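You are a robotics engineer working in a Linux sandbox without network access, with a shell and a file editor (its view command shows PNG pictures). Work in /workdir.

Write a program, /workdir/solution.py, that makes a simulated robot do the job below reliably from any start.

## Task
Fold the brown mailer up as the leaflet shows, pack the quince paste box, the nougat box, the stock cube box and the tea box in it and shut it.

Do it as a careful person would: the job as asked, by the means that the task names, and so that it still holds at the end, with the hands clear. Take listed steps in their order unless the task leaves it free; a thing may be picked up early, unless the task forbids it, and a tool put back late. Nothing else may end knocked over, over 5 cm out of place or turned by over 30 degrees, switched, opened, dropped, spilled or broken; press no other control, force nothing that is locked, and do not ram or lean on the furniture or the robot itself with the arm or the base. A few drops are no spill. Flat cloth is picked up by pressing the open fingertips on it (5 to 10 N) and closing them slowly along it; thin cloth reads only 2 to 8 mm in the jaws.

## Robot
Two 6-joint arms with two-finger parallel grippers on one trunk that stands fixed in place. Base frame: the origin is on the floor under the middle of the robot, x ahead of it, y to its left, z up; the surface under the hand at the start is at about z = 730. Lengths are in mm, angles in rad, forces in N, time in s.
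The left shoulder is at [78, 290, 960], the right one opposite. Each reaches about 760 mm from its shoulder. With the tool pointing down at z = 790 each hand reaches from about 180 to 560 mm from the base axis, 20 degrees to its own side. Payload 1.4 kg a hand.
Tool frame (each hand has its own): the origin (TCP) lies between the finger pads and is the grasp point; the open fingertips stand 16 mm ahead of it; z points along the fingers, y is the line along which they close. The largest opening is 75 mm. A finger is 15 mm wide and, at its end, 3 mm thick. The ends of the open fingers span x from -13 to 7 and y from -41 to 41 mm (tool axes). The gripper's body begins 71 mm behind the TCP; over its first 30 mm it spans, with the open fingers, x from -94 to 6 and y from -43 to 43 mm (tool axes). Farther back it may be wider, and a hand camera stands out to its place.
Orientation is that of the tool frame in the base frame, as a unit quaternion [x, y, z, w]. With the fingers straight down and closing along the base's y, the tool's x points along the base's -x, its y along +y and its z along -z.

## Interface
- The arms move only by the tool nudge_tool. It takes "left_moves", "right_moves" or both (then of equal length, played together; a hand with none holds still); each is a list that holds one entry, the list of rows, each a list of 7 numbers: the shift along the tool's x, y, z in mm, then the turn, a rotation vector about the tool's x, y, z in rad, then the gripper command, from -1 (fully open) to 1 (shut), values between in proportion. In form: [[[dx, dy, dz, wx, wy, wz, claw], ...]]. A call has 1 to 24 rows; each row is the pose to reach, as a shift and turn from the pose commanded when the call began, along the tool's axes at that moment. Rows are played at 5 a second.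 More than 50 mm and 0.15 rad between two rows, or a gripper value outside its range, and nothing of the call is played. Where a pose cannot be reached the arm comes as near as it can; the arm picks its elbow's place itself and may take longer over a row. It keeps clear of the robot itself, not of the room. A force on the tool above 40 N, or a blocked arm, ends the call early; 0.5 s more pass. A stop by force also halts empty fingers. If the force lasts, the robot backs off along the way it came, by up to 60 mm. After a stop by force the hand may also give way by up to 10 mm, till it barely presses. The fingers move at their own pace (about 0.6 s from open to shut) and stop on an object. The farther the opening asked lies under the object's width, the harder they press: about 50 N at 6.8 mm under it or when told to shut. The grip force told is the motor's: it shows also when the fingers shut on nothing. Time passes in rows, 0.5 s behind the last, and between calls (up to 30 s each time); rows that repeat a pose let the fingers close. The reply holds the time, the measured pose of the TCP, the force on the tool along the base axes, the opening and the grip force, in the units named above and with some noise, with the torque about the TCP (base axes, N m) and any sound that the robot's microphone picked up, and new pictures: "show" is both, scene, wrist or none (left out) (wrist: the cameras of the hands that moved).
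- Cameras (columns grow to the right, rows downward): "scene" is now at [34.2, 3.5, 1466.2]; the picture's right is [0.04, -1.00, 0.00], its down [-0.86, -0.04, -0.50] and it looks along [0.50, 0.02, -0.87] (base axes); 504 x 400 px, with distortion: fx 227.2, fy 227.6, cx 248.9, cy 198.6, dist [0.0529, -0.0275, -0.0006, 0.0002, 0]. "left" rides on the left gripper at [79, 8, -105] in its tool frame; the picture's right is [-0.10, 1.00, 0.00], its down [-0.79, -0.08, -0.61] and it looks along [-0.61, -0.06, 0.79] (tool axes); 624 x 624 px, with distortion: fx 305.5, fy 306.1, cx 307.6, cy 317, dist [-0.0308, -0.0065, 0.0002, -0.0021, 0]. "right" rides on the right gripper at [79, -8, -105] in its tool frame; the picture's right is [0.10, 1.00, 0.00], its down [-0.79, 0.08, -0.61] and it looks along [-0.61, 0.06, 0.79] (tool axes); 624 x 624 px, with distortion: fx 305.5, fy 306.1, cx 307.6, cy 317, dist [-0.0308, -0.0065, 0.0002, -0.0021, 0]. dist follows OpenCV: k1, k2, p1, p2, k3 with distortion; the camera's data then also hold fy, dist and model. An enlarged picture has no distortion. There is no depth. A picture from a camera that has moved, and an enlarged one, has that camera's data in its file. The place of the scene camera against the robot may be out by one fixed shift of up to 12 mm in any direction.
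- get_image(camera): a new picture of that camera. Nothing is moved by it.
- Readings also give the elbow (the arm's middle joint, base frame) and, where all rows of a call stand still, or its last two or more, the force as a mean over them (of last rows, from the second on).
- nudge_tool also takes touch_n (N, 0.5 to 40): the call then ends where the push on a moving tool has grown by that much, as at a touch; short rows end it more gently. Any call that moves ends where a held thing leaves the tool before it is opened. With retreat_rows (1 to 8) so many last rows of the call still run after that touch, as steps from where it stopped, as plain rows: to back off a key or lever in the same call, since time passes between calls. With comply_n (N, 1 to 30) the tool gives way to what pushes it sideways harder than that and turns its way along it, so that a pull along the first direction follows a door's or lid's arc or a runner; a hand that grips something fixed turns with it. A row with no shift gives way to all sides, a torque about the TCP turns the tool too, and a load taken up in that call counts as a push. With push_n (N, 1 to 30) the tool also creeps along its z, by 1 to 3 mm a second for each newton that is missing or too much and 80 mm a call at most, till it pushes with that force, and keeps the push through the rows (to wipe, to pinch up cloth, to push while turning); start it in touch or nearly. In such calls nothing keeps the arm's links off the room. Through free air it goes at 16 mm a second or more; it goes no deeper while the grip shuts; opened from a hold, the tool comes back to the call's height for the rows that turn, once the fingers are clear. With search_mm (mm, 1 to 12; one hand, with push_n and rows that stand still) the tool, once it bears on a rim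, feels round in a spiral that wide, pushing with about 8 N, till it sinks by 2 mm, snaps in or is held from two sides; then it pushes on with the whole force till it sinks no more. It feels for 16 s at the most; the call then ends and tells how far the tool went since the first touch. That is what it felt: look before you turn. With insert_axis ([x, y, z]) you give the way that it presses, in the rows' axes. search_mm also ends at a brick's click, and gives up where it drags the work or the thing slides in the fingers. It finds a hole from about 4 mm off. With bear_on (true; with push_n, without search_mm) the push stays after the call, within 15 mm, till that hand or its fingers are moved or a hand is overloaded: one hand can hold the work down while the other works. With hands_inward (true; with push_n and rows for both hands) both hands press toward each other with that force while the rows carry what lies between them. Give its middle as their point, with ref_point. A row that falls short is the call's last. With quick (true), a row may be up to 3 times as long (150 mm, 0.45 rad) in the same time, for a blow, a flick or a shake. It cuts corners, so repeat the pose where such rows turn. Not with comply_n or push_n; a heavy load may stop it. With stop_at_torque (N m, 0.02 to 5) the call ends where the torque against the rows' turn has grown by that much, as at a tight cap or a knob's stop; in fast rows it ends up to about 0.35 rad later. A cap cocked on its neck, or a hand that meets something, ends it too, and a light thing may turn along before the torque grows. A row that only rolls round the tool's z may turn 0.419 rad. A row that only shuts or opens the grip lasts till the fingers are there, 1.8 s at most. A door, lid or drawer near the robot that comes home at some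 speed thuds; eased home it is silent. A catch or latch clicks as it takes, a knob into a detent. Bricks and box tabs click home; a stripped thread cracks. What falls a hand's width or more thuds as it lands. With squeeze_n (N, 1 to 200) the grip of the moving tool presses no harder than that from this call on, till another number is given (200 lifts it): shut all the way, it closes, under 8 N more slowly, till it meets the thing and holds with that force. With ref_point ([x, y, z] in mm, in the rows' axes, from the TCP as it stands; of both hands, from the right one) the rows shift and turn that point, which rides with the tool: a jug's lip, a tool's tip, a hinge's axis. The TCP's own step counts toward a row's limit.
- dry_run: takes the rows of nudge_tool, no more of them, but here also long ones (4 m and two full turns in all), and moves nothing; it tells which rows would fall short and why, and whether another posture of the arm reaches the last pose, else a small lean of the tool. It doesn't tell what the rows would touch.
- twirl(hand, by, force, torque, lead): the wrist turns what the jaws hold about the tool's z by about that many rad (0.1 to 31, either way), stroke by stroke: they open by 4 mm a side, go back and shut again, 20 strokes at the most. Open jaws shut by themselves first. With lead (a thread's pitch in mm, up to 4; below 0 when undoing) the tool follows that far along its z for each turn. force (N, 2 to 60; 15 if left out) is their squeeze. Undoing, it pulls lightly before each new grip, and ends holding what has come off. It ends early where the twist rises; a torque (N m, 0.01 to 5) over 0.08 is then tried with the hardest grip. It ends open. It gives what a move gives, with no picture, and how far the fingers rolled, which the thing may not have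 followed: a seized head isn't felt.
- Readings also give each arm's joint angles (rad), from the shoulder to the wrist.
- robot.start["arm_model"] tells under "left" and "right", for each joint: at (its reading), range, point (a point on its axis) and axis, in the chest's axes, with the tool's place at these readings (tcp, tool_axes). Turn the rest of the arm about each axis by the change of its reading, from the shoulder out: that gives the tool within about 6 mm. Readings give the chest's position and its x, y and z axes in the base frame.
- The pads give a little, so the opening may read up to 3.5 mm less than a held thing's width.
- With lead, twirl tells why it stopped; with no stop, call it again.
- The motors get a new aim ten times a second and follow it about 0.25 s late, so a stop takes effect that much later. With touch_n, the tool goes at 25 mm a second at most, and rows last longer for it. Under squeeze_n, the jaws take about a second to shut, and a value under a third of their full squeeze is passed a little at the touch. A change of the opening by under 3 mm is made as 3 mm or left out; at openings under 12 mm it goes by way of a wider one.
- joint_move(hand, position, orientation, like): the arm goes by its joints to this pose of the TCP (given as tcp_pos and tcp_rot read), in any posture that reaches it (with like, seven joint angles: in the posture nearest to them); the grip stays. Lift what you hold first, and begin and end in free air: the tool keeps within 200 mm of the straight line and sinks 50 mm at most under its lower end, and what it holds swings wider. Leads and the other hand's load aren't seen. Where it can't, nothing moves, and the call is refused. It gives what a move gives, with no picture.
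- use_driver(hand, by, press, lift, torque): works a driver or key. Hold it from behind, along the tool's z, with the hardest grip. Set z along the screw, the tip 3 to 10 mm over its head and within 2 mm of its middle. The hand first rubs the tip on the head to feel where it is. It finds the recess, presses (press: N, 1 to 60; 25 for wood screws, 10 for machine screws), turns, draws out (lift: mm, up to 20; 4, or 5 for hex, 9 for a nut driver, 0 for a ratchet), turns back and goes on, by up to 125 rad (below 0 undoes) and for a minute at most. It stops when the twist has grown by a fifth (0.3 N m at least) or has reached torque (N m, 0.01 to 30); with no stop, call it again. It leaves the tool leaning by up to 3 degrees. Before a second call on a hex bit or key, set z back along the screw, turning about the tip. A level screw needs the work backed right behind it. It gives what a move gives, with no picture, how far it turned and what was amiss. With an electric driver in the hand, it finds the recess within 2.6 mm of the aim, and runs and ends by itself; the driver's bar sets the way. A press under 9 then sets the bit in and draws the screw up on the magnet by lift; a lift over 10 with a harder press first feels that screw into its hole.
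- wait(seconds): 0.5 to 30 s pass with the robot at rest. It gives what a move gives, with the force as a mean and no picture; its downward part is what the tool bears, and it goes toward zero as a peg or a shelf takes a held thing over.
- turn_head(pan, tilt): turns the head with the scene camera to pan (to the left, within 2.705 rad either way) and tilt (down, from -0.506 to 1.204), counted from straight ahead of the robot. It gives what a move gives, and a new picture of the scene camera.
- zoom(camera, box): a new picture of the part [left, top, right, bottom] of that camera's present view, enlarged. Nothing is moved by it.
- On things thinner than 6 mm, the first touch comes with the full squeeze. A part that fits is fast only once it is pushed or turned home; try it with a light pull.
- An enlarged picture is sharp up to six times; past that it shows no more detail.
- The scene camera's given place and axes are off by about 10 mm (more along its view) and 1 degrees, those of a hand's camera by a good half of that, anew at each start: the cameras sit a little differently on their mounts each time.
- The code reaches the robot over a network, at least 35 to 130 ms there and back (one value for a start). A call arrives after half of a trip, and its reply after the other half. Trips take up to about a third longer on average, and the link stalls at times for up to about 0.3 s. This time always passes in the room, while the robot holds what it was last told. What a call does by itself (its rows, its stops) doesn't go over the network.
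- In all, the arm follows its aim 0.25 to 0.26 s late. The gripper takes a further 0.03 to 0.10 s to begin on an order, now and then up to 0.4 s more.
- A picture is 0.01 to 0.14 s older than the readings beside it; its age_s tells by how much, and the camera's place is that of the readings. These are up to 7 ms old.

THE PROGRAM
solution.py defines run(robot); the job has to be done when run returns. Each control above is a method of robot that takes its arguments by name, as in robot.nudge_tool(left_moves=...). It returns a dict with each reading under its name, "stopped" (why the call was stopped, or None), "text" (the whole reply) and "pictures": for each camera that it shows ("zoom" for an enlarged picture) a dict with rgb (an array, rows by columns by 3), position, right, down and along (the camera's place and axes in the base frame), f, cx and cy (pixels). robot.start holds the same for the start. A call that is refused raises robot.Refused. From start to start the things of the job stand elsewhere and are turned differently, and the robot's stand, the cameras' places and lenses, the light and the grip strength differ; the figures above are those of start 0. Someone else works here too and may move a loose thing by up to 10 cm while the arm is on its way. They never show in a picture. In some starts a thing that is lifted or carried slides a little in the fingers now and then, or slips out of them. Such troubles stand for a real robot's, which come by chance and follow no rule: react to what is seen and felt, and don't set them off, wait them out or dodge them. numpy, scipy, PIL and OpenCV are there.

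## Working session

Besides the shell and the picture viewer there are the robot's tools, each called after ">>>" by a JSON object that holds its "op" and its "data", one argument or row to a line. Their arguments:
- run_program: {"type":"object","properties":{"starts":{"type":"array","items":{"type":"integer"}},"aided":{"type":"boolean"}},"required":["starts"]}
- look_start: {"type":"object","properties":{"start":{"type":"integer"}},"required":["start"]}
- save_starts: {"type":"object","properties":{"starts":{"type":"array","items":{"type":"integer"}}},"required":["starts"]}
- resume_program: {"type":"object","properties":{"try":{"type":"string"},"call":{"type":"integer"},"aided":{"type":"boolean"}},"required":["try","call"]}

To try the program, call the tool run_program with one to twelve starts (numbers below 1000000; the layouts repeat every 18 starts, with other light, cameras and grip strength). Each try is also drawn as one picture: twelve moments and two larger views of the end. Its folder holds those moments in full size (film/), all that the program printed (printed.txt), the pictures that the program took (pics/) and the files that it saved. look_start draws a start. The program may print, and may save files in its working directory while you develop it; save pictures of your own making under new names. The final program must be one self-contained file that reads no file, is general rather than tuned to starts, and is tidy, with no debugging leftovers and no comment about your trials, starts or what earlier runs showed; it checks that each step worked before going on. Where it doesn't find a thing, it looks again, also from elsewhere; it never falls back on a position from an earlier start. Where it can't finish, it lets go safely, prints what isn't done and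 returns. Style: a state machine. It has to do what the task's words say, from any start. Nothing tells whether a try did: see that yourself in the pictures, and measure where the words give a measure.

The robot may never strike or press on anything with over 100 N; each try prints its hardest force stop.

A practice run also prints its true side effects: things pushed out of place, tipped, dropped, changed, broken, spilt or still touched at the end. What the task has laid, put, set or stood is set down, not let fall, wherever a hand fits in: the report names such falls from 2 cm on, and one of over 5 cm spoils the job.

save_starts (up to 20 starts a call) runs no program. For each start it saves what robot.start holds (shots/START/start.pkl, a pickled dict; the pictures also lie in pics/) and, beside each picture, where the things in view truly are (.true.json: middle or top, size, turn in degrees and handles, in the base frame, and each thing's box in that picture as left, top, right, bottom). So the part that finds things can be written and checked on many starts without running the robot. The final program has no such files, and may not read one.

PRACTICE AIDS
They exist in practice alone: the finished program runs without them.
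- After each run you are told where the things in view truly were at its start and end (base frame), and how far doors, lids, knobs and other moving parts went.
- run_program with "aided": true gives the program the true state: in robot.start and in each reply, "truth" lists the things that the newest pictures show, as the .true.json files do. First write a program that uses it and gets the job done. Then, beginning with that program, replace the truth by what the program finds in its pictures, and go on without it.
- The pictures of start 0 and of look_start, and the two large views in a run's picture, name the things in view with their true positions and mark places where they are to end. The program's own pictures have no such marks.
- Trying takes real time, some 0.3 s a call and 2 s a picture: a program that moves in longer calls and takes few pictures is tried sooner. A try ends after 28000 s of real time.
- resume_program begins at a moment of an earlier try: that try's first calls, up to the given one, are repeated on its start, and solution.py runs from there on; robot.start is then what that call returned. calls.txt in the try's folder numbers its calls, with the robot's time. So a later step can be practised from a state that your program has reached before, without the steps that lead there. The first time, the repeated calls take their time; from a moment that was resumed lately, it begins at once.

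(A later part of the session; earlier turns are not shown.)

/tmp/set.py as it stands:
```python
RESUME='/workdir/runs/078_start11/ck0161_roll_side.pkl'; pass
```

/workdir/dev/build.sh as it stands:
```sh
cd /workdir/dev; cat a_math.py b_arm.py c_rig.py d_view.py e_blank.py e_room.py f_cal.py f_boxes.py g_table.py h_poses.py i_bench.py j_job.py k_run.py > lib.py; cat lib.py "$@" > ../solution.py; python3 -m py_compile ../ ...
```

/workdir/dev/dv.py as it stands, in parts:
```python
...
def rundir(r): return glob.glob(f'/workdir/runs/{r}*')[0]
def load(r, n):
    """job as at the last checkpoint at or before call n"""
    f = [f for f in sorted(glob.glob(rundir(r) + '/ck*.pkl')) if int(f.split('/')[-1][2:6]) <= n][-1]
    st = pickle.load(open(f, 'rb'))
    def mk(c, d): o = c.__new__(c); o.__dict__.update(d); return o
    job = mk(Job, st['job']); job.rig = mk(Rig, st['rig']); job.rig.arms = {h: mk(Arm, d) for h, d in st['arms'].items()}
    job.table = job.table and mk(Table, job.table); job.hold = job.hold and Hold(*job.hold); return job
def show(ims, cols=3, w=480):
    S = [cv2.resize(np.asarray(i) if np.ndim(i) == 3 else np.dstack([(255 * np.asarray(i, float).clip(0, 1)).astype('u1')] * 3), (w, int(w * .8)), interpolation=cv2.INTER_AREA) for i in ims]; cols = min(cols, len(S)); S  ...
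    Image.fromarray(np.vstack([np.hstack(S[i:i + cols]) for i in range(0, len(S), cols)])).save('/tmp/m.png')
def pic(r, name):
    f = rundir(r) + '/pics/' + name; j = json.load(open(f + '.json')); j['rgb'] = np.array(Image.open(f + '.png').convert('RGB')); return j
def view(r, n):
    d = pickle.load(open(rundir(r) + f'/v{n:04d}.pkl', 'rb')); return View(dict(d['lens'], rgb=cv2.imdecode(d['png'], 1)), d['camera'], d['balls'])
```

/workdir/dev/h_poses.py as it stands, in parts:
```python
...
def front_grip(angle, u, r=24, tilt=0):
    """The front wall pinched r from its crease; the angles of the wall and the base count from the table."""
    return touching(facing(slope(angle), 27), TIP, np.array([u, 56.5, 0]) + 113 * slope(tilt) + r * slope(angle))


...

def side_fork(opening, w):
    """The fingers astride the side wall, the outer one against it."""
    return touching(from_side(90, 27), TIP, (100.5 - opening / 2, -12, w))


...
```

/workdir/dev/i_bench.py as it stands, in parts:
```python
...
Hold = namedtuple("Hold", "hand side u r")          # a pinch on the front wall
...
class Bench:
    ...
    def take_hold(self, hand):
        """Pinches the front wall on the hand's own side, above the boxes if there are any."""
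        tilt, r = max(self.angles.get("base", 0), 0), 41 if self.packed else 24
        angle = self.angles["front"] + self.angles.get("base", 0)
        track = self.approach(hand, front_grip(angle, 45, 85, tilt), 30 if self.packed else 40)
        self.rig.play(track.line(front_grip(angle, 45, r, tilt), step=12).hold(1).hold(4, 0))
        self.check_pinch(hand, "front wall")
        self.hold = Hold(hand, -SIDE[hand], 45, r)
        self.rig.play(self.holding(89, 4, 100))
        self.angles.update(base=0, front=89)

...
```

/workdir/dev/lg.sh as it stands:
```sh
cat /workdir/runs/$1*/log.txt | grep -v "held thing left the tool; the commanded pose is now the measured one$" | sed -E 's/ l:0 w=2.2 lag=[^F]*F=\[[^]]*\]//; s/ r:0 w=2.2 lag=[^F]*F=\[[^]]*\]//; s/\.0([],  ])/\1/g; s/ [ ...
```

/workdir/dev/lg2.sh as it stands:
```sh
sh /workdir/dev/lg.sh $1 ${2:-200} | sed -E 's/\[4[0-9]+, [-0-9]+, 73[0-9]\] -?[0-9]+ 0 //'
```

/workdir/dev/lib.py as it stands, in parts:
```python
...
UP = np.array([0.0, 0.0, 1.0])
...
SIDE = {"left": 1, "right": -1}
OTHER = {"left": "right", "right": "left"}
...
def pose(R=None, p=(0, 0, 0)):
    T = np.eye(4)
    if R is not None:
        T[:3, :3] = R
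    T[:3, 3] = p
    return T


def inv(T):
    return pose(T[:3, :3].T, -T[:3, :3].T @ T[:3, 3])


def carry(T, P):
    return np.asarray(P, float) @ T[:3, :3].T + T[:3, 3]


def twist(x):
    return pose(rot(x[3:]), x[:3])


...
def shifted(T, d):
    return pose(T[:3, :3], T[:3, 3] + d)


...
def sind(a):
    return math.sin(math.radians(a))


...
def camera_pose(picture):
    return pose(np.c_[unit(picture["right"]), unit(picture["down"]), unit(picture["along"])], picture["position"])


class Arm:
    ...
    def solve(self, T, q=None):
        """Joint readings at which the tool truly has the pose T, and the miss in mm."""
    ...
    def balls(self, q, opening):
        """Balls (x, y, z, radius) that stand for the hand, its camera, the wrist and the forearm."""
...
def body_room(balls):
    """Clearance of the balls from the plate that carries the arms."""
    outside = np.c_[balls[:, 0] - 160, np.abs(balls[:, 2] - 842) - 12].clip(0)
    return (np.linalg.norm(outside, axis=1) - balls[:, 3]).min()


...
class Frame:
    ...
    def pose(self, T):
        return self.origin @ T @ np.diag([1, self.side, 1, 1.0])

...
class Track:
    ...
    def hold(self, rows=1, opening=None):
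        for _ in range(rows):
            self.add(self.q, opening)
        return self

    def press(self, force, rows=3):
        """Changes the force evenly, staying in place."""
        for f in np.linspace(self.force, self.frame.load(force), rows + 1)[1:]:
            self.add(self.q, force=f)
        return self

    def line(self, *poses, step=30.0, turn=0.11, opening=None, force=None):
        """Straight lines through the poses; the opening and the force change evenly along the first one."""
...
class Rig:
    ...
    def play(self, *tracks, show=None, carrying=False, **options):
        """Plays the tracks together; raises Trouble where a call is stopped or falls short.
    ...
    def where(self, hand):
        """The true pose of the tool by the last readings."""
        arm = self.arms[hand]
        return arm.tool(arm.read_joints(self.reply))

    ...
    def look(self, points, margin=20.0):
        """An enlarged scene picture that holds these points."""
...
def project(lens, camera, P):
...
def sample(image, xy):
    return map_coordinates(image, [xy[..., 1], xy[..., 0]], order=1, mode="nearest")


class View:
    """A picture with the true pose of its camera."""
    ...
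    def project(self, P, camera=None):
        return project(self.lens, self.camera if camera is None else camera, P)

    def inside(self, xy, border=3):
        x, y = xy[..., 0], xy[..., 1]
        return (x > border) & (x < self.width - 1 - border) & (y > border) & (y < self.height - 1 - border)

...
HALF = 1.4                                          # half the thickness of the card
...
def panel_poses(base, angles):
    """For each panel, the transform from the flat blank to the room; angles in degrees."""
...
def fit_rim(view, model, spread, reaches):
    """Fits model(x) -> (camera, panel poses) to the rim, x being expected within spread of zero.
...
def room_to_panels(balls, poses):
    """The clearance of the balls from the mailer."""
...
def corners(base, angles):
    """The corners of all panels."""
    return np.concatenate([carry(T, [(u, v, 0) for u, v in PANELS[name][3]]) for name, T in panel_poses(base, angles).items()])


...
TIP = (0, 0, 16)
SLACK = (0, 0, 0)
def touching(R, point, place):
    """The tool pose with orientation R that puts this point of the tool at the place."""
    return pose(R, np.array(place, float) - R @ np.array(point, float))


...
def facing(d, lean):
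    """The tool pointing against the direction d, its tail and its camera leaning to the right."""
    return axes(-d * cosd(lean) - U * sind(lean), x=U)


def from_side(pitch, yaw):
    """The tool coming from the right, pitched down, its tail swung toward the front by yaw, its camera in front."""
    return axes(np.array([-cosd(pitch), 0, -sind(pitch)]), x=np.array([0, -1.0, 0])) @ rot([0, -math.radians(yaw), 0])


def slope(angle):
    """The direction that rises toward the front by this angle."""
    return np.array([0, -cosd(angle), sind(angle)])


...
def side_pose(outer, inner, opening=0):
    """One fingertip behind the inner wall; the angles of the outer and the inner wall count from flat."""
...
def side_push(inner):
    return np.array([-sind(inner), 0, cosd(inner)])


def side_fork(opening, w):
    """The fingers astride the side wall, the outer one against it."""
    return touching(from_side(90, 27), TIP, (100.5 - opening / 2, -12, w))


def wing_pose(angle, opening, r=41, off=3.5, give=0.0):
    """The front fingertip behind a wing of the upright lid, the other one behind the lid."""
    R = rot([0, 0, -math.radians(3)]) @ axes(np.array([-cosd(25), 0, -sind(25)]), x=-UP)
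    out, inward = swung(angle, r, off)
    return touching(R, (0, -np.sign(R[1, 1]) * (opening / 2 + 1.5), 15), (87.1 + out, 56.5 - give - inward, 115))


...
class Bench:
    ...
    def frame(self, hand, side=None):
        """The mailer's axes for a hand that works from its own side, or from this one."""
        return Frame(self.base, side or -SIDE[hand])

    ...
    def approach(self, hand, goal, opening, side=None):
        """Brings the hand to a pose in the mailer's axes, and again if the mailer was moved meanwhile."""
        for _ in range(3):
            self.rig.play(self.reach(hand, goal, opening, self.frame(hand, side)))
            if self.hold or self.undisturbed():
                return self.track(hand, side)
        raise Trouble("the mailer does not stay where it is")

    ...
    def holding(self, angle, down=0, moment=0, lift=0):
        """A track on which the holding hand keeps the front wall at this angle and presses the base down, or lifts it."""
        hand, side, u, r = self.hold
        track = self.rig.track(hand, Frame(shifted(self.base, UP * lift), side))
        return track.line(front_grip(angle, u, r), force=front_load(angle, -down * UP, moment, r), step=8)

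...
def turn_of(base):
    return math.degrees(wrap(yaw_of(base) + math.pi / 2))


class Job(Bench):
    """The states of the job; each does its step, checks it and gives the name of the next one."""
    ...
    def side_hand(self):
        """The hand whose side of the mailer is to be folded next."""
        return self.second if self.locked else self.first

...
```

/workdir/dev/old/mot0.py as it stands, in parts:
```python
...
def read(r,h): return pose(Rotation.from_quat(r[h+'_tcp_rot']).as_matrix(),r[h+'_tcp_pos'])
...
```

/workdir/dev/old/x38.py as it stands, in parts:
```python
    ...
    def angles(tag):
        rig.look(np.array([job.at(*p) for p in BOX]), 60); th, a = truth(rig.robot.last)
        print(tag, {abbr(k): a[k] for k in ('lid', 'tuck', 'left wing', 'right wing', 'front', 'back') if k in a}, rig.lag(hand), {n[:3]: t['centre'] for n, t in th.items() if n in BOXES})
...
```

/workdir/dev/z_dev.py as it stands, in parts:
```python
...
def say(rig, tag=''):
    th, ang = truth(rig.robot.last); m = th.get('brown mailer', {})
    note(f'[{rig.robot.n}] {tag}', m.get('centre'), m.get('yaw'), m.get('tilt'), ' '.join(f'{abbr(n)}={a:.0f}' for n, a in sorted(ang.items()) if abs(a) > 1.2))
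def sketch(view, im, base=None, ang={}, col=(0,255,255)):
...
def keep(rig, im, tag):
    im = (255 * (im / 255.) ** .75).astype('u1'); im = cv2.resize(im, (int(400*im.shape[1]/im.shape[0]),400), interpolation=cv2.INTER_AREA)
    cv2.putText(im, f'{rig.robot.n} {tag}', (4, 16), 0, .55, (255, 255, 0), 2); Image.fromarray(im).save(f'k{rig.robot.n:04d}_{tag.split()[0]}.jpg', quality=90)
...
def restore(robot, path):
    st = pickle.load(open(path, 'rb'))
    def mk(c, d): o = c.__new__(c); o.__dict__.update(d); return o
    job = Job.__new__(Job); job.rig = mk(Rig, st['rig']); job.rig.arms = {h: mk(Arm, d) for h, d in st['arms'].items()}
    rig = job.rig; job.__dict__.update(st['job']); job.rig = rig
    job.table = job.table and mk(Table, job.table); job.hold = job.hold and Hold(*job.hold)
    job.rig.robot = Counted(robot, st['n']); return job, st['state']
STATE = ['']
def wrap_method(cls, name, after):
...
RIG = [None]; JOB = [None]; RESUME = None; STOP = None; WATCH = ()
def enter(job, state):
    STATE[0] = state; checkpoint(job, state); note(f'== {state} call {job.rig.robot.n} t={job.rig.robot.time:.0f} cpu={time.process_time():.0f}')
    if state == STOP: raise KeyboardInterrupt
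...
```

```bash
cd /workdir/runs; for r in 056 060; do echo "=== $r"; cut -c1-250 ${r}_start11/printed.txt | head -40; done; cat ../dev/old/y_side4.py | head -60
```

```text
=== 056
   <155> stopped in row 5 (left hand): the held thing left the tool; the commanded pose is now the measured one
W16 tip [-93. -18.  18.] lag [-1. -5.  1.] F [ 1. -2.  5.] [157]  [425.0, -11.0, 732.0] -92.0 0 back=84 front=84 Lbe=89 Lfe=89 Linner=97 Louter=89 Ltop=75 Lwing=-1 Rbe=-67
16.5 2.4
W13 tip [-93. -17.  18.] lag [ 0. -5.  2.] F [-1. -3.  7.] [159]  [425.0, -11.0, 732.0] -92.0 0 back=84 front=84 Lbe=90 Lfe=90 Linner=104 Louter=90 Ltop=70 Lwing=-1 Rbe=-67
13.9 6.3
   <160> stopped in row 2 (left hand): the held thing left the tool; the commanded pose is now the measured one
   <161> heard: click, click
W10 tip [-95. -17.  12.] lag [-0. -5. -2.] F [-0. -1.  3.] [162]  [425.0, -11.0, 732.0] -92.0 0 back=86 front=85 Lbe=90 Lfe=90 Linner=100 Louter=90 Ltop=80 Lwing=-1 Rbe=-67
9.7 0.8
W7 tip [-96. -18.  10.] lag [ 0. -5. -4.] F [ 2. -1.  2.] [164]  [425.0, -10.0, 732.0] -92.0 1 back=87 front=85 Lbe=90 Lfe=90 Linner=99 Louter=90 Ltop=81 Lwing=-1 Rbe=-67
9.0 12.5
CHECKPOINT squeezed call 164
out tip [-474. -156.  215.] lag [-1.  2.  1.] F [ 0.  2. -2.] [167]  [425.0, -10.0, 733.0] -92.0 1 back=87 front=86 Lfe=90 Linner=98 Louter=90 Ltop=81 Rbe=-67
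=== 060
CHECKPOINT one call 169
spot [427.6  -9.1] -92.4423138225024 0.06932377815246582
free fit [427.2  -9.2] -92.7 moved [ 0.1 -0.4] {'back': 87, 'lid': 0, 'Rbe': -68} share 0.95 [171]  [423.0, -10.0, 731.0] -92.0 0 Lfe=90 Ltop=81 Lwing=-1
held fit [424.5  -1.8] -98.6 moved [ 1.9 -0.3] {'back': 88, 'lid': 0} share 0.93 [177]  [420.0, -3.0, 732.0] -98.0 1 back=88 front=90 Lbe=90 Lfe=90 Linner=98 Louter=90 Ltop=81 Lwing=-1 Rbe=-67
ear1 tip [73. 42. 22.] lag [11.  5. -4.] F [ 3. -3.  1.] [180]  [424.0, 0.0, 732.0] -96.0 0 back=88 front=89 Lbe=90 Lfe=90 Linner=98 Louter=90 Ltop=81 Rbe=144 Rwing=2
out tip [177.  29.  80.] lag [ 4.  1. -0.] F [-1. -1. -2.] [182]  [424.0, 0.0, 732.0] -96.0 0 back=88 front=89 Lbe=90 Lfe=90 Linner=98 Louter=90 Ltop=81 Rbe=73 Rwing=2
ear-1 tip [ 67. -29.  25.] lag [ 3.  3. -0.] F [ 1.  4. -0.] [184]  [423.0, 0.0, 732.0] -96.0 0 back=88 front=89 Lbe=90 Lfe=90 Linner=98 Louter=90 Ltop=81 Rbe=73 Rfe=165 Rwing=2
out tip [176. -28.  80.] lag [ 2. -0.  0.] F [-1. -0. -2.] [186]  [423.0, 0.0, 732.0] -97.0 0 back=88 front=89 Lbe=90 Lfe=90 Linner=98 Louter=90 Ltop=81 Rbe=73 Rfe=87 Rwing=2
ears fit [427.    0.5] -97.0 moved [-2.7  2.2] {'back': 89, 'lid': -1} share 0.88 [187]  [423.0, 0.0, 732.0] -97.0 0 back=88 front=89 Lbe=90 Lfe=90 Linner=98 Louter=90 Ltop=81 Rbe=73 Rfe=87 Rwing=2
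CHECKPOINT ears2 call 187
outer tip [ 92. -13.  94.] lag [-3. -1.  0.] F [ 2. -1.  0.] [192]  [421.0, 8.0, 733.0] -96.0 1 back=87 front=90 Lbe=90 Lfe=90 Linner=98 Louter=90 Ltop=81 Rbe=89 Rfe=89 Rinner=5 Router=87 Rtop=6 Rwing=1
pre fit [425.2   9.2] -96.2 moved [-8.4 -2.8] {'back': 90, 'lid': -3, 'Router': 88} share 0.79 [194]  [421.0, 8.0, 732.0] -96.0 0 back=87 front=90 Lbe=90 Lfe=90 Linner=98 Louter=90 Ltop=81 Rbe=89 Rfe=89 Rinner=5 Router=87 Rtop=6 Rwing=1
CHECKPOINT outer2 call 194
inner180 tip [ 89. -15.  59.] lag [ 1. -3. -7.] F [-1.  1.  3.] [196]  [421.0, 8.0, 732.0] -96.0 0 back=88 front=90 Lbe=90 Lfe=90 Linner=98 Louter=90 Ltop=81 Rbe=89 Rfe=89 Rinner=11 Router=83 Rtop=93 Rwing=1
W36 tip [ 86. -19.  29.] lag [ 3. -7. -7.] F [-1. -1.  3.] [200]  [421.0, 8.0, 731.0] -96.0 0 back=88 front=90 Lbe=90 Lfe=90 Linner=98 Louter=90 Ltop=81 Rbe=89 Rfe=89 Rinner=46 Router=89 Rtop=98 Rwing=1
W31 tip [ 88. -18.  21.] lag [ 3. -5. -4.] F [-0. -2.  3.] [202]  [421.0, 8.0, 731.0] -96.0 0 back=88 front=90 Lbe=90 Lfe=90 Linner=98 Louter=90 Ltop=81 Rbe=89 Rfe=90 Rinner=56 Router=89 Rtop=98 Rwing=1
W22 tip [ 89. -17.  20.] lag [-1. -4.  1.] F [-0. -2.  7.] [204]  [421.0, 8.0, 731.0] -96.0 0 back=88 front=90 Lbe=90 Lfe=90 Linner=98 Louter=90 Ltop=81 Rbe=90 Rfe=90 Rinner=65 Router=90 Rtop=95 Rwing=1
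W14 tip [ 93. -16.  20.] lag [-1. -4.  3.] F [ 0. -2.  9.] [206]  [421.0, 9.0, 731.0] -96.0 0 back=88 front=90 Lbe=90 Lfe=90 Linner=98 Louter=90 Ltop=81 Rbe=90 Rfe=90 Rinner=100 Router=90 Rtop=72 Rwing=1
   <207> heard: click, click | stopped in row 2 (right hand): the held thing left the tool; the commanded pose is now the measured one
W10 tip [ 96. -15.  16.] lag [ 0. -3.  1.] F [-1. -0.  6.] [209]  [421.0, 9.0, 731.0] -96.0 0 back=89 front=90 Lbe=90 Lfe=90 Linner=98 Louter=90 Ltop=81 Rbe=90 Rfe=90 Rinner=100 Router=90 Rtop=81 Rwing=1
W7 tip [ 96. -15.  16.] lag [-1. -3.  1.] F [-2. -2.  5.] [211]  [422.0, 9.0, 731.0] -96.0 0 back=89 front=90 Lbe=90 Lfe=90 Linner=98 Louter=90 Ltop=81 Rbe=90 Rfe=90 Rinner=100 Router=90 Rtop=81 Rwing=1
CHECKPOINT squeezed2 call 211
def raise_outer(job, hand, r=27, al=82):
    rig = job.rig; s = -SIDE[hand]; P = lambda *a, **k: side_pose(job, s, *a, **k)
    A = shifted(P(0, 0, r), UP * 12)
    rig.play(job.reach(hand, shifted(A, job.way(s * 55, 0, 30)), 0).line(shifted(A, job.way(s * 50, 0, 0)), step=15), holder_to(job, al + 3, lift=36 if al < 85 else 22))
    rig.play(rig.track(hand).line(A, step=12).hold(1))
    rig.play(rig.track(hand).line(P(20, 26, r), step=8), holder_to(job, al).press(hold_load(job, al, 13, 80)).hold(1))
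    t = rig.track(hand)
    for to in np.arange(25, 91, 5): t.line(P(to, to + min(14, to - 19), r), force=flap_force(job, s, to + 20, 1.9))
    rig.play(t.hold(1)); tell(job, hand, f'outer', 0, BOX)
def fork(job, s, w, W, v=-12, outer=100.5):
    return straddle(job, s, w, v, outer - W / 2)
def roll_inner(job, hand, r=27):
    rig = job.rig; s = -SIDE[hand]; P = lambda *a, **k: side_pose(job, s, *a, **k)
    for ti, W in ((120, 0), (135, 10), (150, 30), (165, 45), (180, 45), (195, 42)):
        rig.play(rig.track(hand).line(P(90, ti, r, W), opening=W, step=8, force=flap_force(job, s, ti, 5)).hold(1))
        if ti > 130: tell(job, hand, f'inner{ti}', ti == 180, BOX)
    for W, w, N in ((38, 42, 7), (35, 32, 7), (31, 22, 6), (22, 16, 5), (14, 12, 5), (7, 10, 4)):
        rig.play(rig.track(hand).line(fork(job, s, w, W, outer=100.5 if W > 10 else 99), opening=W, force=(0, 0, -N), step=4).hold(1))
        tell(job, hand, f'W{W}', W in (31, 7), BOX); print(rig.reply[hand + '_gripper_width'], rig.reply[hand + '_finger_force'])
def roll_inner(job, hand, r=30):
    rig = job.rig; s = -SIDE[hand]; P = lambda *a, **k: side_pose(job, s, *a, **k)
    for ti, W in ((120, 0), (135, 10), (150, 30), (165, 45), (180, 45)):
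        rig.play(rig.track(hand).line(P(90, ti, r, W), opening=W, step=8, force=flap_force(job, s, ti, 5)).hold(1))
        if ti > 160: tell(job, hand, f'inner{ti}', 0, BOX)
    rig.play(holder_to(job, 85, 13, 250).hold(1)); tell(job, hand, f'eased', 0, BOX)
    for W, w, N in ((42, 52, 8), (40, 44, 6), (36, 34, 4), (31, 24, 3), (22, 18, 2)):
        rig.play(rig.track(hand).line(fork(job, s, w, W), opening=W, force=(0, 0, -N), step=4).hold(1))
        tell(job, hand, f'W{W}', W in (31, 7), BOX)
    checkpoint(job, 'w22')
    for W, w, N in ((16, 16, 2), (13, 14, 2), (10, 13, 2), (7, 13, 2)):
        rig.play(rig.track(hand).line(fork(job, s, w, W, outer=100), opening=W, force=(0, 0, -N), step=4).hold(4))
        tell(job, hand, f'W{W}', W in (31, 7), BOX); print(rig.reply[hand + '_gripper_width'], rig.reply[hand + '_finger_force'])
def soft(rig, make):
    for k in range(3):
        try:
            return rig.play(*make())
        except Trouble as e:
            if 'held thing' not in str(e): raise
def roll_inner(job, hand, r=30):
    rig = job.rig; s = -SIDE[hand]; P = lambda *a, **k: side_pose(job, s, *a, **k)
    t = rig.track(hand)
    for ti, W in ((120, 0), (135, 10), (150, 30), (165, 45), (180, 45)):
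        t.line(P(90, ti, r, W), opening=W, step=6, force=flap_force(job, s, ti, 5))
    rig.play(t.hold(1)); tell(job, hand, f'inner{ti}', 0, BOX)
    for W, w, N in ((42, 52, 8), (40, 44, 6), (36, 34, 4), (31, 24, 3), (22, 18, 2), (14, 15, 2), (10, 13, 2), (7, 13, 2)):
        soft(rig, lambda: [rig.track(hand).line(fork(job, s, w, W), opening=W, force=(0, 0, -N), step=4).hold(1 if W > 20 else 3)])
        if W < 40: tell(job, hand, f'W{W}', W in (7,), BOX)
def fold_ear(job, hand, end, wall, first=0, top=152):
    rig = job.rig; s = -SIDE[hand]
    yaw = lambda e: np.interp(e, (-60, 0, 150), (2, 2, 35) if end > 0 else (10, 10, 25))
    pitch = lambda e: np.interp(e, (-60, 0), (40, 44)) if end > 0 else np.interp(e, (0, 90), (50, 70))
    P = lambda e, **k: ear_pose(job, s, end, wall, e, r=np.interp(e, (-30, 20), (44, 38)), pitch=pitch(e), yaw=yaw(e), **k)
    A = P(first, off=24)
    t = job.reach(hand, shifted(A, job.way(s * 55, 0, 55)), 0).line(A, step=15)
    for e in np.linspace(first, top, int((top - first) / 15) + 1):
        t.line(P(e), force=ear_force(job, s, end, wall, e, 1.8 * min(1, (e - first) / 20)))
    rig.play(t.hold(1)); tell(job, hand, f'ear{end}', 1, BOX)
    t = rig.track(hand)
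    for e in (135, 115, 95, 75, 60):
        t.line(P(e), force=ear_force(job, s, end, wall, e, max(0, (e - 85) / 40)))
```

```bash
cd /workdir/dev; ls ../runs/073_start11 | head -60 | tr '\n' ' '; ls ../runs/074_start11 | head -30 | tr '\n' ' '; cat > /tmp/s.py <<'E'
from dv import *
job = load('073', 40)
print(job.base)
ims=[]
for f in sorted(glob.glob(rundir('073')+'/v00*.pkl'))[:24]:
    n=int(f[-8:-4]); v=view('073',n)
    if 'dist' not in v.lens: continue
    for s in (1,-1):
        for vv in (29.5,-29.5):
            P=carry(job.base,(91.7*s,vv,HALF)); d=np.linalg.norm(P-v.camera[:3,3]); xy=v.project(P)
            if v.inside(xy,30) and d<190: print(n,s,vv,round(d),xy, ((v.camera[:3,3]-P)@job.base[:3,:3]).round())
E
PYTHONPATH=. python3 /tmp/s.py
```

```text
calls.txt ck0000_survey.pkl ck0004_calibrate.pkl ck0014_calibrate.pkl ck0024_clear.pkl film film.png k0014_calibrate.jpg k0024_calibrate.jpg k0033_clear.jpg k0037_clear.jpg k0041_clear.jpg k0045_clear.jpg k0046_end.jpg log.txt pics printed.txt solution.py calls.txt ck0000_survey.pkl ck0004_calibrate.pkl ck0014_calibrate.pkl ck0024_clear.pkl ck0039_clear.pkl ck0054_clear.pkl ck0069_clear.pkl ck0084_clear.pkl ck0092_place.pkl ck0099_place.pkl ck0109_place.pkl ck0110_lift.pkl ck0119_walls.pkl film film.png k0014_calibrate.jpg k0024_calibrate.jpg k0033_clear.jpg k0048_clear.jpg k0063_clear.jpg k0078_clear.jpg k0093_place.jpg k0095_place.jpg k0103_place.jpg k0105_place.jpg k0110_place.jpg k0112_lift.jpg k0115_lift.jpg k0119_lift.jpg Traceback (most recent call last):
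  File "/tmp/s.py", line 1, in <module>
    from dv import *
  File "/workdir/dev/dv.py", line 2, in <module>
    from lib import *
  File "/workdir/dev/lib.py", line 6, in <module>
    import cv2
ModuleNotFoundError: No module named 'cv2'
```

```bash
cd /workdir/dev; ls ../runs/074_start11/pics | head -50 | tr '\n' ' '; cat > s.py <<'E'
from dv import *
job = load('074', 24); rig=job.rig
out=[]
for f in sorted(glob.glob(rundir('074')+'/pics/*.png'))[:30]:
    name=f.split('/')[-1][:-4]
    if 'left' not in name and 'right' not in name: continue
    p=pic('074',name); v=View(p,camera_pose(p))
    spread = np.r_[15, 15, 15, 0.06, 0.06, 0.06]; poses=panel_poses(job.base,{})
    x,rim,share=fit_rim(v, lambda x:(v.camera@twist(x),poses),spread,(50,35,25,15,8,4,3))
    if share<0.7: continue
    v.camera=v.camera@twist(x)
    for s in (1,-1):
        for vv in (29.5,-29.5):
            P=carry(job.base,(91.7*s,vv,HALF)); d=np.linalg.norm(P-v.camera[:3,3]); xy=v.project(P)
            if v.inside(xy,30) and d<260:
                e=((v.camera[:3,3]-P)@job.base[:3,:3]); 
                U_,V_=np.meshgrid(s*np.arange(80,104,.1),vv+np.arange(-16,16,.1))
                im=sample(v.grey,v.project(carry(job.base,np.stack([U_,V_,U_*0+HALF],-1))))
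                prof=im[100:220].mean(0); lo=prof[60:170].min(); hi=np.median(prof); idx=np.flatnonzero(prof[60:170]<(lo+hi)/2)
                print(name,s,vv,round(d),(e*(s,1,1)).round(), 86+idx.min()*.1, 86+idx.max()*.1, round(lo), round(hi)); out.append(np.dstack([im/im.max()*255]*3).astype('u1'))
show(out[:12],6,240)
E
python3 s.py
```

```text
000_left.json 000_left.png 000_right.json 000_right.png 000_scene.json 000_scene.png 002_zoom.json 002_zoom.png 003_zoom.json 003_zoom.png 004_zoom.json 004_zoom.png 005_left.json 005_left.png 007_left.json 007_left.png 008_left.json 008_left.png 010_left.json 010_left.png 014_left.json 014_left.png 015_left.json 015_left.png 016_left.json 016_left.png 019_zoom.json 019_zoom.png 020_right.json 020_right.png 022_right.json 022_right.png 023_right.json 023_right.png 025_right.json 025_right.png 029_right.json 029_right.png 030_right.json 030_right.png 031_right.json 031_right.png 034_zoom.json 034_zoom.png 035_zoom.json 035_zoom.png 037_zoom.json 037_zoom.png 038_zoom.json 038_zoom.png 008_left -1 -29.5 259 [217. -16. 139.] 90.5 94.5 31 113
010_left -1 29.5 224 [  92. -152.  137.] 90.1 94.1 28 100
010_left -1 -29.5 189 [ 92. -93. 137.] 90.2 92.4 25 104
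015_left 1 -29.5 236 [ -89. -167.  141.] 89.7 93.8 26 103
015_left -1 -29.5 238 [ -94. -167.  141.] 90.4 94.0 46 115
023_right 1 -29.5 228 [ 157. -105.  128.] 91.3 95.2 26 103
025_right 1 29.5 232 [  10. -189.  134.] 89.6 94.0 45 86
025_right 1 -29.5 187 [  10. -130.  134.] 89.4 94.1 48 91
030_right 1 -29.5 260 [-171. -143.  133.] 91.0 96.9 50 51
030_right -1 29.5 242 [ -12. -202.  133.] 89.5 93.9 66 115
030_right -1 -29.5 195 [ -12. -143.  133.] 89.4 93.8 63 115
```

View /tmp/m.png

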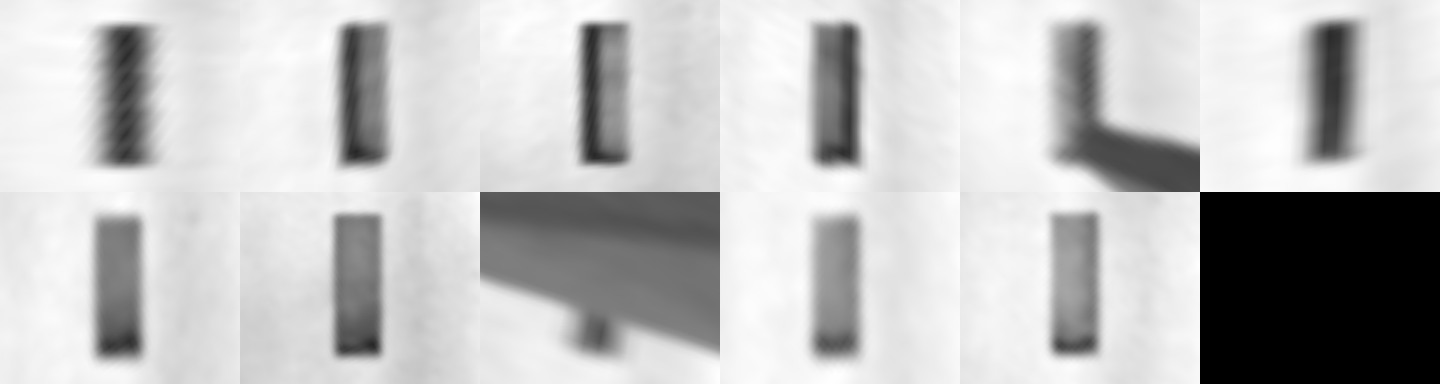

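```bash
cd /workdir/dev; sed -i "s/f'{abbr(n)}={a:.0f}' for n, a in sorted(ang.items()) if abs(a) > 1.2/f'{abbr(n)}={a:.{DIG[0]}f}' for n, a in sorted(ang.items()) if abs(a) > 1.2/; s/^STATE = \[''\]/STATE = ['']; DIG = [0]/" z_dev.py; cat > /tmp/x.py <<'E'
def run(robot):
    DIG[0]=1
    job, state = restore(robot, RESUME); RIG[0], JOB[0] = job.rig, job; rig=job.rig; self=job
    hand = self.side_hand()
    def tell(tag):
        v = rig.look(corners(job.base, job.angles), 10); say(rig, f'{tag} clicks {rig.clicks} S={rig.reply[hand + "_finger_force"]} tip {carry(inv(job.base) @ rig.where(hand), TIP).round()}'); keep(rig, v.rgb, tag)
    track = self.track(hand)
    for inner, opening in ((120, 0), (135, 10), (150, 30), (165, 45), (180, 45)):
        track.line(side_pose(90, inner, opening), opening=opening, step=6, force=5 * side_push(inner))
    track.hold(2)
    for opening, w, down in ((42, 52, 8), (40, 44, 6), (36, 34, 4), (31, 28, 2), (22, 26, 1)):
        track.line(side_fork(opening, w), opening=opening, force=-down * UP, step=4).hold(2)
    rig.play(track); tell('W22')
    rig.play(self.track(hand).line(side_fork(16, 25)).hold(1, 0).line(side_fork(10, 24), step=2).hold(5), squeeze_n=9); tell('shut')
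    for F, w in ((8, 22), (14, 20), (20, 18)):
        rig.play(self.track(hand).line(side_fork(10, w), step=1, force=-F * UP).hold(1)); tell(f'F{F}')
    for lift in (6, 12):
        rig.play(self.holding(88, 0, 100, lift).hold(2)); tell(f'lift{lift}')
    rig.play(self.holding(86, 13, 200).hold(1))
    rig.play(self.track(hand).press(SLACK).hold(3, 40).line(side_fork(40, 90)), squeeze_n=200); tell('out')
    self.angles.update({hand + " outer": 90, hand + " top": 81, hand + " inner": 98, "back": 83})
    start = wing_pose(0, 0, r=-10, off=35)
    rig.play(self.approach(hand, shifted(start, (110, 0, 25)), 0).line(start, step=15)); tell('behind')
    for off in (12, 6, 0, -6):
        rig.play(self.track(hand).line(wing_pose(0, 0, r=-10, off=off), step=4, force=(0, -2, 0)).hold(1)); tell(f'off{off}')
    rig.play(self.track(hand).line(start, force=SLACK).line(shifted(start, (110, 0, 25)))); tell('away')
E
sh build.sh z_dev.py /tmp/set.py /tmp/x.py
```

```text
(no output)
```

>>> {"op": "resume_program", "data": {
  "try": "078_start11",
  "call": 161,
  "aided": true
}}

```text
start 11: the program ran to its end; ended at 365 s after 31 calls; force stops 0; side effects: ob box front is still touched; picture: runs/085_start11/film.png
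truly, at the start (base frame, mm): brown mailer middle [392.0, 9.0, 731.0], turned -80.0 degrees; quince paste box middle [584.0, 423.0, 739.0], turned 153.0 degrees; brown mailer inside top [396.0, 10.0, 733.0], turned -80.0 degrees; nougat box middle [426.0, -305.0, 739.0], turned -129.0 degrees; stock cube box middle [591.0, 259.0, 739.0], turned -99.0 degrees; tea box middle [580.0, -180.0, 739.0], turned -139.0 degrees; brown mailer left inner wall middle [360.0, 197.0, 731.0], turned to 0.0 degrees (shut 90.0, open 0.0); brown mailer left wall top middle [365.0, 166.0, 731.0], turned to 0.0 degrees (shut 90.0, open 0.0); brown mailer left outer wall middle [370.0, 135.0, 731.0], turned to -0.0 degrees (shut 90.0, open 0.0); brown mailer left front ear middle [289.0, 113.0, 731.0], turned to -0.0 degrees (shut 90.0, open 0.0); brown mailer left back ear middle [454.0, 142.0, 731.0], turned to 0.0 degrees (shut 90.0, open 0.0); brown mailer right front ear middle [330.0, -123.0, 731.0], turned to -0.0 degrees (shut 90.0, open 0.0); brown mailer front wall middle [309.0, -5.0, 731.0], turned to 0.0 degrees (shut 90.0, open 0.0); brown mailer right outer wall middle [414.0, -116.0, 731.0], turned to -0.0 degrees (shut 90.0, open 0.0); brown mailer left lid wing middle [541.0, 145.0, 731.0], turned to 0.0 degrees (shut 90.0, open 0.0); brown mailer right wall top middle [419.0, -147.0, 731.0], turned to 0.0 degrees (shut 90.0, open 0.0)
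truly, at the end (base frame, mm): brown mailer middle [417.0, 5.0, 732.0], turned -89.0 degrees; quince paste box middle [324.0, 433.0, 739.0], turned -180.0 degrees; brown mailer inside top [421.0, 5.0, 733.0], turned -89.0 degrees; nougat box middle [466.0, -437.0, 739.0], turned -179.0 degrees; stock cube box middle [448.0, 434.0, 739.0], turned 179.0 degrees; tea box middle [326.0, -438.0, 739.0], turned -179.0 degrees; brown mailer front wall middle [359.0, 4.0, 760.0], turned to 86.8 degrees (shut 90.0, open 0.0); brown mailer left front ear middle [356.0, 124.0, 759.0], turned to 0.0 degrees (shut 90.0, open 0.0); brown mailer left outer wall middle [414.0, 132.0, 732.0], turned to 0.7 degrees (shut 90.0, open 0.0); brown mailer right lid wing middle [488.0, -101.0, 844.0], turned to 1.4 degrees (shut 90.0, open 0.0); brown mailer left wall top middle [413.0, 164.0, 732.0], turned to -0.0 degrees (shut 90.0, open 0.0); brown mailer back wall middle [477.0, 6.0, 760.0], turned to 82.6 degrees (shut 90.0, open 0.0); brown mailer right front ear middle [385.0, -93.0, 760.0], turned to 85.1 degrees (shut 90.0, open 0.0); brown mailer left back ear middle [494.0, 116.0, 756.0], turned to -54.9 degrees (shut 90.0, open 0.0); brown mailer left inner wall middle [413.0, 195.0, 733.0], turned to -0.0 degrees (shut 90.0, open 0.0); brown mailer right wall top middle [419.0, -130.0, 778.0], turned to 47.8 degrees (shut 90.0, open 0.0)
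truly, parts that move: brown mailer left inner wall turns from 90 (shut) to 0 (open) degrees: 0 at the start, 0 to 0 on the way, -0 at the end; brown mailer left wall top turns from 90 (shut) to 0 (open) degrees: 0 at the start, 0 to 0 on the way, -0 at the end; brown mailer left outer wall turns from 90 (shut) to 0 (open) degrees: -0 at the start, -0 to 0.7 on the way, 0.7 at the end; brown mailer left front ear turns from 90 (shut) to 0 (open) degrees: -0 at the start, -0 to -0 on the way, 0 at the end; brown mailer left back ear turns from 90 (shut) to 0 (open) degrees: 0 at the start, -54.9 to 0 on the way, -54.9 at the end; brown mailer right front ear turns from 90 (shut) to 0 (open) degrees: -0 at the start, -0 to 89.8 on the way, 85.1 at the end; brown mailer front wall turns from 90 (shut) to 0 (open) degrees: 0 at the start, 0 to 90.4 on the way, 86.8 at the end; brown mailer right outer wall turns from 90 (shut) to 0 (open) degrees: -0 at the start, -0 to 90.3 on the way, 49.5 at the end
```

```bash
cd /workdir/dev; sh lg2.sh 085
```

```text
[163]   run r:37 w=21.1 lag=[ 0 -7 -2] F=[-2 -1  3]
[164] W22 clicks 0 S=3.5 tip [ 90. -20.  23.] back=83.9 front=86.1 Rbe=92.5 Rfe=89.8 Rinner=74.9 Router=90.3 Rtop=87.4.4
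[165]   run r:9 w=18.7 lag=[-4 -7  0] F=[-1  0  2]
[166] shut clicks 0 S=6.4 tip [ 91. -20.  24.] back=83.5 front=86.1 Rbe=89.8 Rfe=89.4 Rinner=81.9 Router=89.2 Rtop=83.7.4
[167]   run r:3 w=18.7 lag=[-4 -9  0] F=[ 1 -2 10]
[168] F8 clicks 0 S=6.9 tip [ 92. -21.  22.] back=83.5 front=86.1 Rbe=89.8 Rfe=89.4 Rinner=81.9 Router=89.2 Rtop=83.7.4
[169]   run r:3 w=19.1 lag=[ -3 -10  -6] F=[-1 -1 14]
[170] F14 clicks 0 S=10 tip [ 92. -23.  14.] back=83.2 front=86.1 Rbe=89.3 Rfe=89.4 Rinner=86 Router=88.9 Rtop=81.3.4
[171]   run r:3 w=17.6 lag=[ -2 -16 -17] F=[-3  1 12]
[172] F20 clicks 0 S=7.7 tip [ 93. -29.   1.] back=82.9 front=86.2 Rbe=89.4 Rfe=89.4 Rinner=97.2 Router=89.1 Rtop=74.3.4
[173]   run l:3 w=2.2 lag=[ 1 -1 -3] F=[ 3  0 -5] r:0 w=17.6 lag=[ -3 -17 -16] F=[-2  0 14]
[174] lift6 clicks 0 S=8.8 tip [ 92. -30.   1.] [418, 4, 733] -89 1 back=82.5 front=87.1 Rbe=89.4 Rfe=89.4 Rinner=97.4 Router=89.2 Rtop=74.2.4
[175]   run l:3 w=2.2 lag=[ 1 -1 -9] F=[ 4  1 -7] r:0 w=17.6 lag=[ -3 -17 -16] F=[-2  2 14]
[176] lift12 clicks 0 S=8.8 tip [ 92. -30.   1.] [418, 5, 734] -89 1 back=82.5 front=87.2 Rbe=89.4 Rfe=89.4 Rinner=97.4 Router=89.2 Rtop=74.1.4
[177]   run l:3 w=2.2 lag=[ 0 -5 -3] F=[ 3  2 12] r:0 w=17.4 lag=[ -3 -17 -17] F=[-4  2 13]
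[178]   run r:9 w=39.6 lag=[ 1 -2 -1] F=[ 0  1 -2]
[179] out clicks 0 S=0.1 tip [ 82. -14.  89.] front=86.7 Rbe=89.5 Rfe=89.5 Rinner=109 Router=89.8 Rtop=69.5.4
[180]   approach r:22 w=0 lag=[0 0 0] F=[ 0  2 -1]
[181]   run r:8 w=0 lag=[ 2  0 -2] F=[ 0 -2  0]
[182] behind clicks 0 S=40.9 tip [ 79.  93. 112.] back=82.9 front=86.7 Rbe=80.9 Rinner=63 Rtop=47.3.7
[183]   run r:7 w=0 lag=[ 1 -7 -5] F=[ 0  1 -2]
[184] off12 clicks 0 S=41.2 tip [ 77.  63. 109.] back=91.7 front=87.1 lid=4 Rbe=88 Rinner=63 Router=49.5 Rtop=47.5 Rwing=4.1
[185]   run r:3 w=0 lag=[ 1 -5 -3] F=[2 4 0]
[186] off6 clicks 0 S=41.1 tip [ 77.  59. 111.] [417, 5, 733] -89 2 back=91.4 front=88.2 lid=4.8 Rbe=87.7 Rinner=63 Router=49.5 Rtop=47.5 Rwing=5.3
[187]   run r:3 w=0 lag=[ 1 -3 -1] F=[ 2  3 -1]
[188] off0 clicks 0 S=41.4 tip [ 77.  55. 113.] [417, 5, 734] -89 3 back=91.2 front=89.5 lid=5.3 Rbe=87.5 Rinner=63 Router=49.5 Rtop=47.6 Rwing=6.1
[189]   run r:3 w=0 lag=[ 1 -2  0] F=[2 4 0]
[190] off-6 clicks 0 S=41.1 tip [ 77.  50. 115.] [416, 5, 735] -89 4 back=90.6 front=90.4 lid=6.6 Rbe=87.1 Rinner=63 Router=49.5 Rtop=47.8 Rwing=8.2
[191]   run r:6 w=0 lag=[ 2 -1  2] F=[-3 -4  0]
[192] away clicks 0 S=40.7 tip [189.  92. 142.] back=82.6 front=86.8 Lbe=-54.9 Rfe=85.1 Rtop=47.8.4
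```

```bash
cd /workdir/dev; cat > s.py <<'E'
from dv import *
job = load('078', 161); rig=job.rig; hand=job.side_hand(); A,B=rig.arms[hand],rig.arms[OTHER[hand]]
print(job.hold, job.base[:3,3], turn_of(job.base))
def grip(angle,u,lean): return touching(facing(slope(angle), lean), TIP, np.array([u, 56.5, 0]) + 113 * slope(0) + 24 * slope(angle))
for turn in (0,):
  for u,lean in ((45,27),(45,35),(60,27),(60,35),(70,35)):
    qb,m=B.solve(job.frame(OTHER[hand]).pose(grip(86,u,lean))); bb=B.balls(qb,2)
    row=[]
    for tilt,yaw in ((0,27),(7,27),(12,27),(7,20),(7,35)):
        T=touching(from_side(90+tilt,yaw),TIP,(93,-12,14)); q,mm=A.solve(job.frame(hand).pose(T)); ba=A.balls(q,14)
        D=np.linalg.norm(ba[:,None,:3]-bb[None,:,:3],axis=2)-ba[:,None,3]-bb[None,:,3]; i,j=np.unravel_index(D.argmin(),D.shape)
        row.append(f'{D.min():.0f}({i},{j}) body {body_room(ba):.0f} pan {room_to_panels(ba[12:],panel_poses(job.base,job.angles)):.0f}')
    print(u,lean,round(m,1),round(body_room(bb)),row)
E
python3 s.py
```

```text
Hold(hand='left', side=-1, u=np.float64(49.29547494554084), r=24) [427.04   3.46 731.4 ] 1.0107861835745344
45 27 0.0 154 ['31(30,30) body 117 pan -20', '6(30,30) body 116 pan -13', '-10(30,30) body 116 pan -8', '16(30,30) body 125 pan -13', '5(30,30) body 110 pan -14']
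45 35 0.0 154 ['52(14,10) body 117 pan -20', '34(30,30) body 116 pan -13', '17(30,30) body 116 pan -8', '41(30,30) body 125 pan -13', '33(30,30) body 110 pan -14']
60 27 0.0 153 ['47(30,30) body 117 pan -20', '22(30,30) body 116 pan -13', '5(30,30) body 116 pan -8', '30(30,30) body 125 pan -13', '21(30,30) body 110 pan -14']
60 35 0.0 153 ['67(14,10) body 117 pan -20', '50(30,30) body 116 pan -13', '32(30,30) body 116 pan -8', '56(30,30) body 125 pan -13', '49(30,20) body 110 pan -14']
70 35 0.0 153 ['76(14,10) body 117 pan -20', '61(30,30) body 116 pan -13', '43(30,30) body 116 pan -8', '66(30,30) body 125 pan -13', '57(30,20) body 110 pan -14']
```

```bash
cd /workdir/dev; python3 - <<'E'
import re
s=open('i_bench.py').read()
s=s.replace('''tilt, r = max(self.angles.get("base", 0), 0), 41 if self.packed else 24''','''tilt, (u, r) = max(self.angles.get("base", 0), 0), (45, 41) if self.packed else (56, 24)''')
s=s.replace('front_grip(angle, 45, 85, tilt)','front_grip(angle, u, 85, tilt)').replace('front_grip(angle, 45, r, tilt)','front_grip(angle, u, r, tilt)').replace('Hold(hand, -SIDE[hand], 45, r)','Hold(hand, -SIDE[hand], u, r)')
open('i_bench.py','w').write(s)
s=open('h_poses.py').read()
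s=s.replace('''def side_fork(opening, w):
    """The fingers astride the side wall, the outer one against it."""
    return touching(from_side(90, 27), TIP, (100.5 - opening / 2, -12, w))''','''def side_fork(opening, w, tilt=0):
    """The fingers astride the side wall, the outer one against its top; tilted, the inner one leads at its foot."""
    return touching(from_side(90 + tilt, 27 - 0.7 * tilt), TIP, (100.5 - opening / 2 + (57 - w) * sind(tilt), -12, w))''')
open('h_poses.py','w').write(s)
E
cat > /tmp/x.py <<'E'
def roll_side(self):
    enter(self, 'roll_side'); DIG[0]=1; job=self; rig=self.rig
    hand = self.side_hand()
    def tell(tag):
        v = rig.look(corners(job.base, job.angles), 10); T=inv(job.base) @ rig.where(hand); say(rig, f'{tag} clicks {rig.clicks} S={rig.reply[hand + "_finger_force"]} tip {carry(T, TIP).round()} tilt {math.degrees(T[0,2]):.1f}'); keep(rig, v.rgb, tag)
    track = self.track(hand)
    for inner, opening in ((120, 0), (135, 10), (150, 30), (165, 45), (180, 45)):
        track.line(side_pose(90, inner, opening), opening=opening, step=6, force=5 * side_push(inner))
    rig.play(track.hold(2)); tell('180')
    track = self.track(hand)
    for opening, w, down in ((42, 52, 8), (40, 44, 7), (36, 34, 6), (31, 24, 5)):
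        track.line(side_fork(opening, w), opening=opening, force=-down * UP, step=4).hold(2)
    rig.play(track); tell('W31')
    for opening, w, tilt in ((25, 20, 4), (19, 18, 7), (16, 17, 7), (13, 16, 7), (10, 16, 7), (7, 16, 7)):
        if rig.clicks < 2:
            rig.play(self.track(hand).line(side_fork(opening, w, tilt), opening=opening, force=-5 * UP, step=4).hold(4)); tell(f'W{opening}')
    rig.play(self.track(hand).press(SLACK).hold(3, 30).line(side_fork(30, 75))); tell('out')
    raise KeyboardInterrupt
Job.roll_side = roll_side
E
echo "RESUME='/workdir/runs/078_start11/ck0138_ears.pkl'" > /tmp/set.py; ls ../runs/078_start11/ck*; sh build.sh z_dev.py /tmp/set.py /tmp/x.py; sed -i 's/ s\/ \[LR\]wing=-?\[12\]\\b\/\/g/ s\/ [LR]wing=-?[12](\\.[0-9])?\\b\/\/g/' lg.sh; cat lg.sh
```

```text
../runs/078_start11/ck0128_prop.pkl
../runs/078_start11/ck0138_ears.pkl
../runs/078_start11/ck0155_raise_side.pkl
../runs/078_start11/ck0161_roll_side.pkl
cat /workdir/runs/$1*/log.txt | grep -v "held thing left the tool; the commanded pose is now the measured one$" | sed -E 's/ l:0 w=2.2 lag=[^F]*F=\[[^]]*\]//; s/ r:0 w=2.2 lag=[^F]*F=\[[^]]*\]//; s/\.0([],  ])/\1/g; s/ [LR]wing=-?[12](\.[0-9])?\b//g' | cut -c1-${2:-200}
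```

>>> {"op": "resume_program", "data": {
  "try": "078_start11",
  "call": 138,
  "aided": true
}}

```text
start 11: the program ran to its end; ended at 350 s after 42 calls; force stops 0; side effects: ob box front is still touched; picture: runs/086_start11/film.png
truly, at the start (base frame, mm): brown mailer middle [392.0, 9.0, 731.0], turned -80.0 degrees; quince paste box middle [584.0, 423.0, 739.0], turned 153.0 degrees; brown mailer inside top [396.0, 10.0, 733.0], turned -80.0 degrees; nougat box middle [426.0, -305.0, 739.0], turned -129.0 degrees; stock cube box middle [591.0, 259.0, 739.0], turned -99.0 degrees; tea box middle [580.0, -180.0, 739.0], turned -139.0 degrees; brown mailer left inner wall middle [360.0, 197.0, 731.0], turned to 0.0 degrees (shut 90.0, open 0.0); brown mailer left wall top middle [365.0, 166.0, 731.0], turned to 0.0 degrees (shut 90.0, open 0.0); brown mailer left outer wall middle [370.0, 135.0, 731.0], turned to -0.0 degrees (shut 90.0, open 0.0); brown mailer left front ear middle [289.0, 113.0, 731.0], turned to -0.0 degrees (shut 90.0, open 0.0); brown mailer left back ear middle [454.0, 142.0, 731.0], turned to 0.0 degrees (shut 90.0, open 0.0); brown mailer right front ear middle [330.0, -123.0, 731.0], turned to -0.0 degrees (shut 90.0, open 0.0); brown mailer front wall middle [309.0, -5.0, 731.0], turned to 0.0 degrees (shut 90.0, open 0.0); brown mailer right outer wall middle [414.0, -116.0, 731.0], turned to -0.0 degrees (shut 90.0, open 0.0); brown mailer left lid wing middle [541.0, 145.0, 731.0], turned to 0.0 degrees (shut 90.0, open 0.0); brown mailer right wall top middle [419.0, -147.0, 731.0], turned to 0.0 degrees (shut 90.0, open 0.0)
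truly, at the end (base frame, mm): brown mailer middle [419.0, 5.0, 732.0], turned -88.0 degrees; quince paste box middle [324.0, 433.0, 739.0], turned -180.0 degrees; brown mailer inside top [423.0, 5.0, 733.0], turned -88.0 degrees; stock cube box middle [448.0, 434.0, 739.0], turned 179.0 degrees; brown mailer right wall top middle [422.0, -90.0, 790.0], turned to 70.9 degrees (shut 90.0, open 0.0); brown mailer right inner wall middle [422.0, -87.0, 763.0], turned to 108.0 degrees (shut 90.0, open 0.0); brown mailer right front ear middle [389.0, -91.0, 760.0], turned to 89.5 degrees (shut 90.0, open 0.0); brown mailer right outer wall middle [422.0, -94.0, 760.0], turned to 89.8 degrees (shut 90.0, open 0.0); brown mailer left front ear middle [358.0, 123.0, 759.0], turned to 0.0 degrees (shut 90.0, open 0.0); brown mailer front wall middle [361.0, 3.0, 760.0], turned to 86.9 degrees (shut 90.0, open 0.0); brown mailer right back ear middle [457.0, -89.0, 762.0], turned to 89.5 degrees (shut 90.0, open 0.0); brown mailer left outer wall middle [416.0, 132.0, 732.0], turned to 0.6 degrees (shut 90.0, open 0.0); brown mailer right lid wing middle [494.0, -101.0, 843.0], turned to -1.4 degrees (shut 90.0, open 0.0); brown mailer left wall top middle [415.0, 163.0, 732.0], turned to -0.0 degrees (shut 90.0, open 0.0); brown mailer lid middle [490.0, 7.0, 843.0], turned to -0.6 degrees (shut 90.0, open 0.0); brown mailer back wall middle [479.0, 6.0, 760.0], turned to 82.7 degrees (shut 90.0, open 0.0)
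truly, parts that move: brown mailer left inner wall turns from 90 (shut) to 0 (open) degrees: 0 at the start, 0 to 0 on the way, -0 at the end; brown mailer left wall top turns from 90 (shut) to 0 (open) degrees: 0 at the start, 0 to 0 on the way, -0 at the end; brown mailer left outer wall turns from 90 (shut) to 0 (open) degrees: -0 at the start, -0 to 0.8 on the way, 0.6 at the end; brown mailer left front ear turns from 90 (shut) to 0 (open) degrees: -0 at the start, -0 to -0 on the way, 0 at the end; brown mailer left back ear turns from 90 (shut) to 0 (open) degrees: 0 at the start, -81.5 to 0.1 on the way, -57 at the end; brown mailer right front ear turns from 90 (shut) to 0 (open) degrees: -0 at the start, -0 to 92.4 on the way, 89.5 at the end; brown mailer front wall turns from 90 (shut) to 0 (open) degrees: 0 at the start, 0 to 92.2 on the way, 86.9 at the end; brown mailer right outer wall turns from 90 (shut) to 0 (open) degrees: -0 at the start, -0 to 90.5 on the way, 89.8 at the end
```

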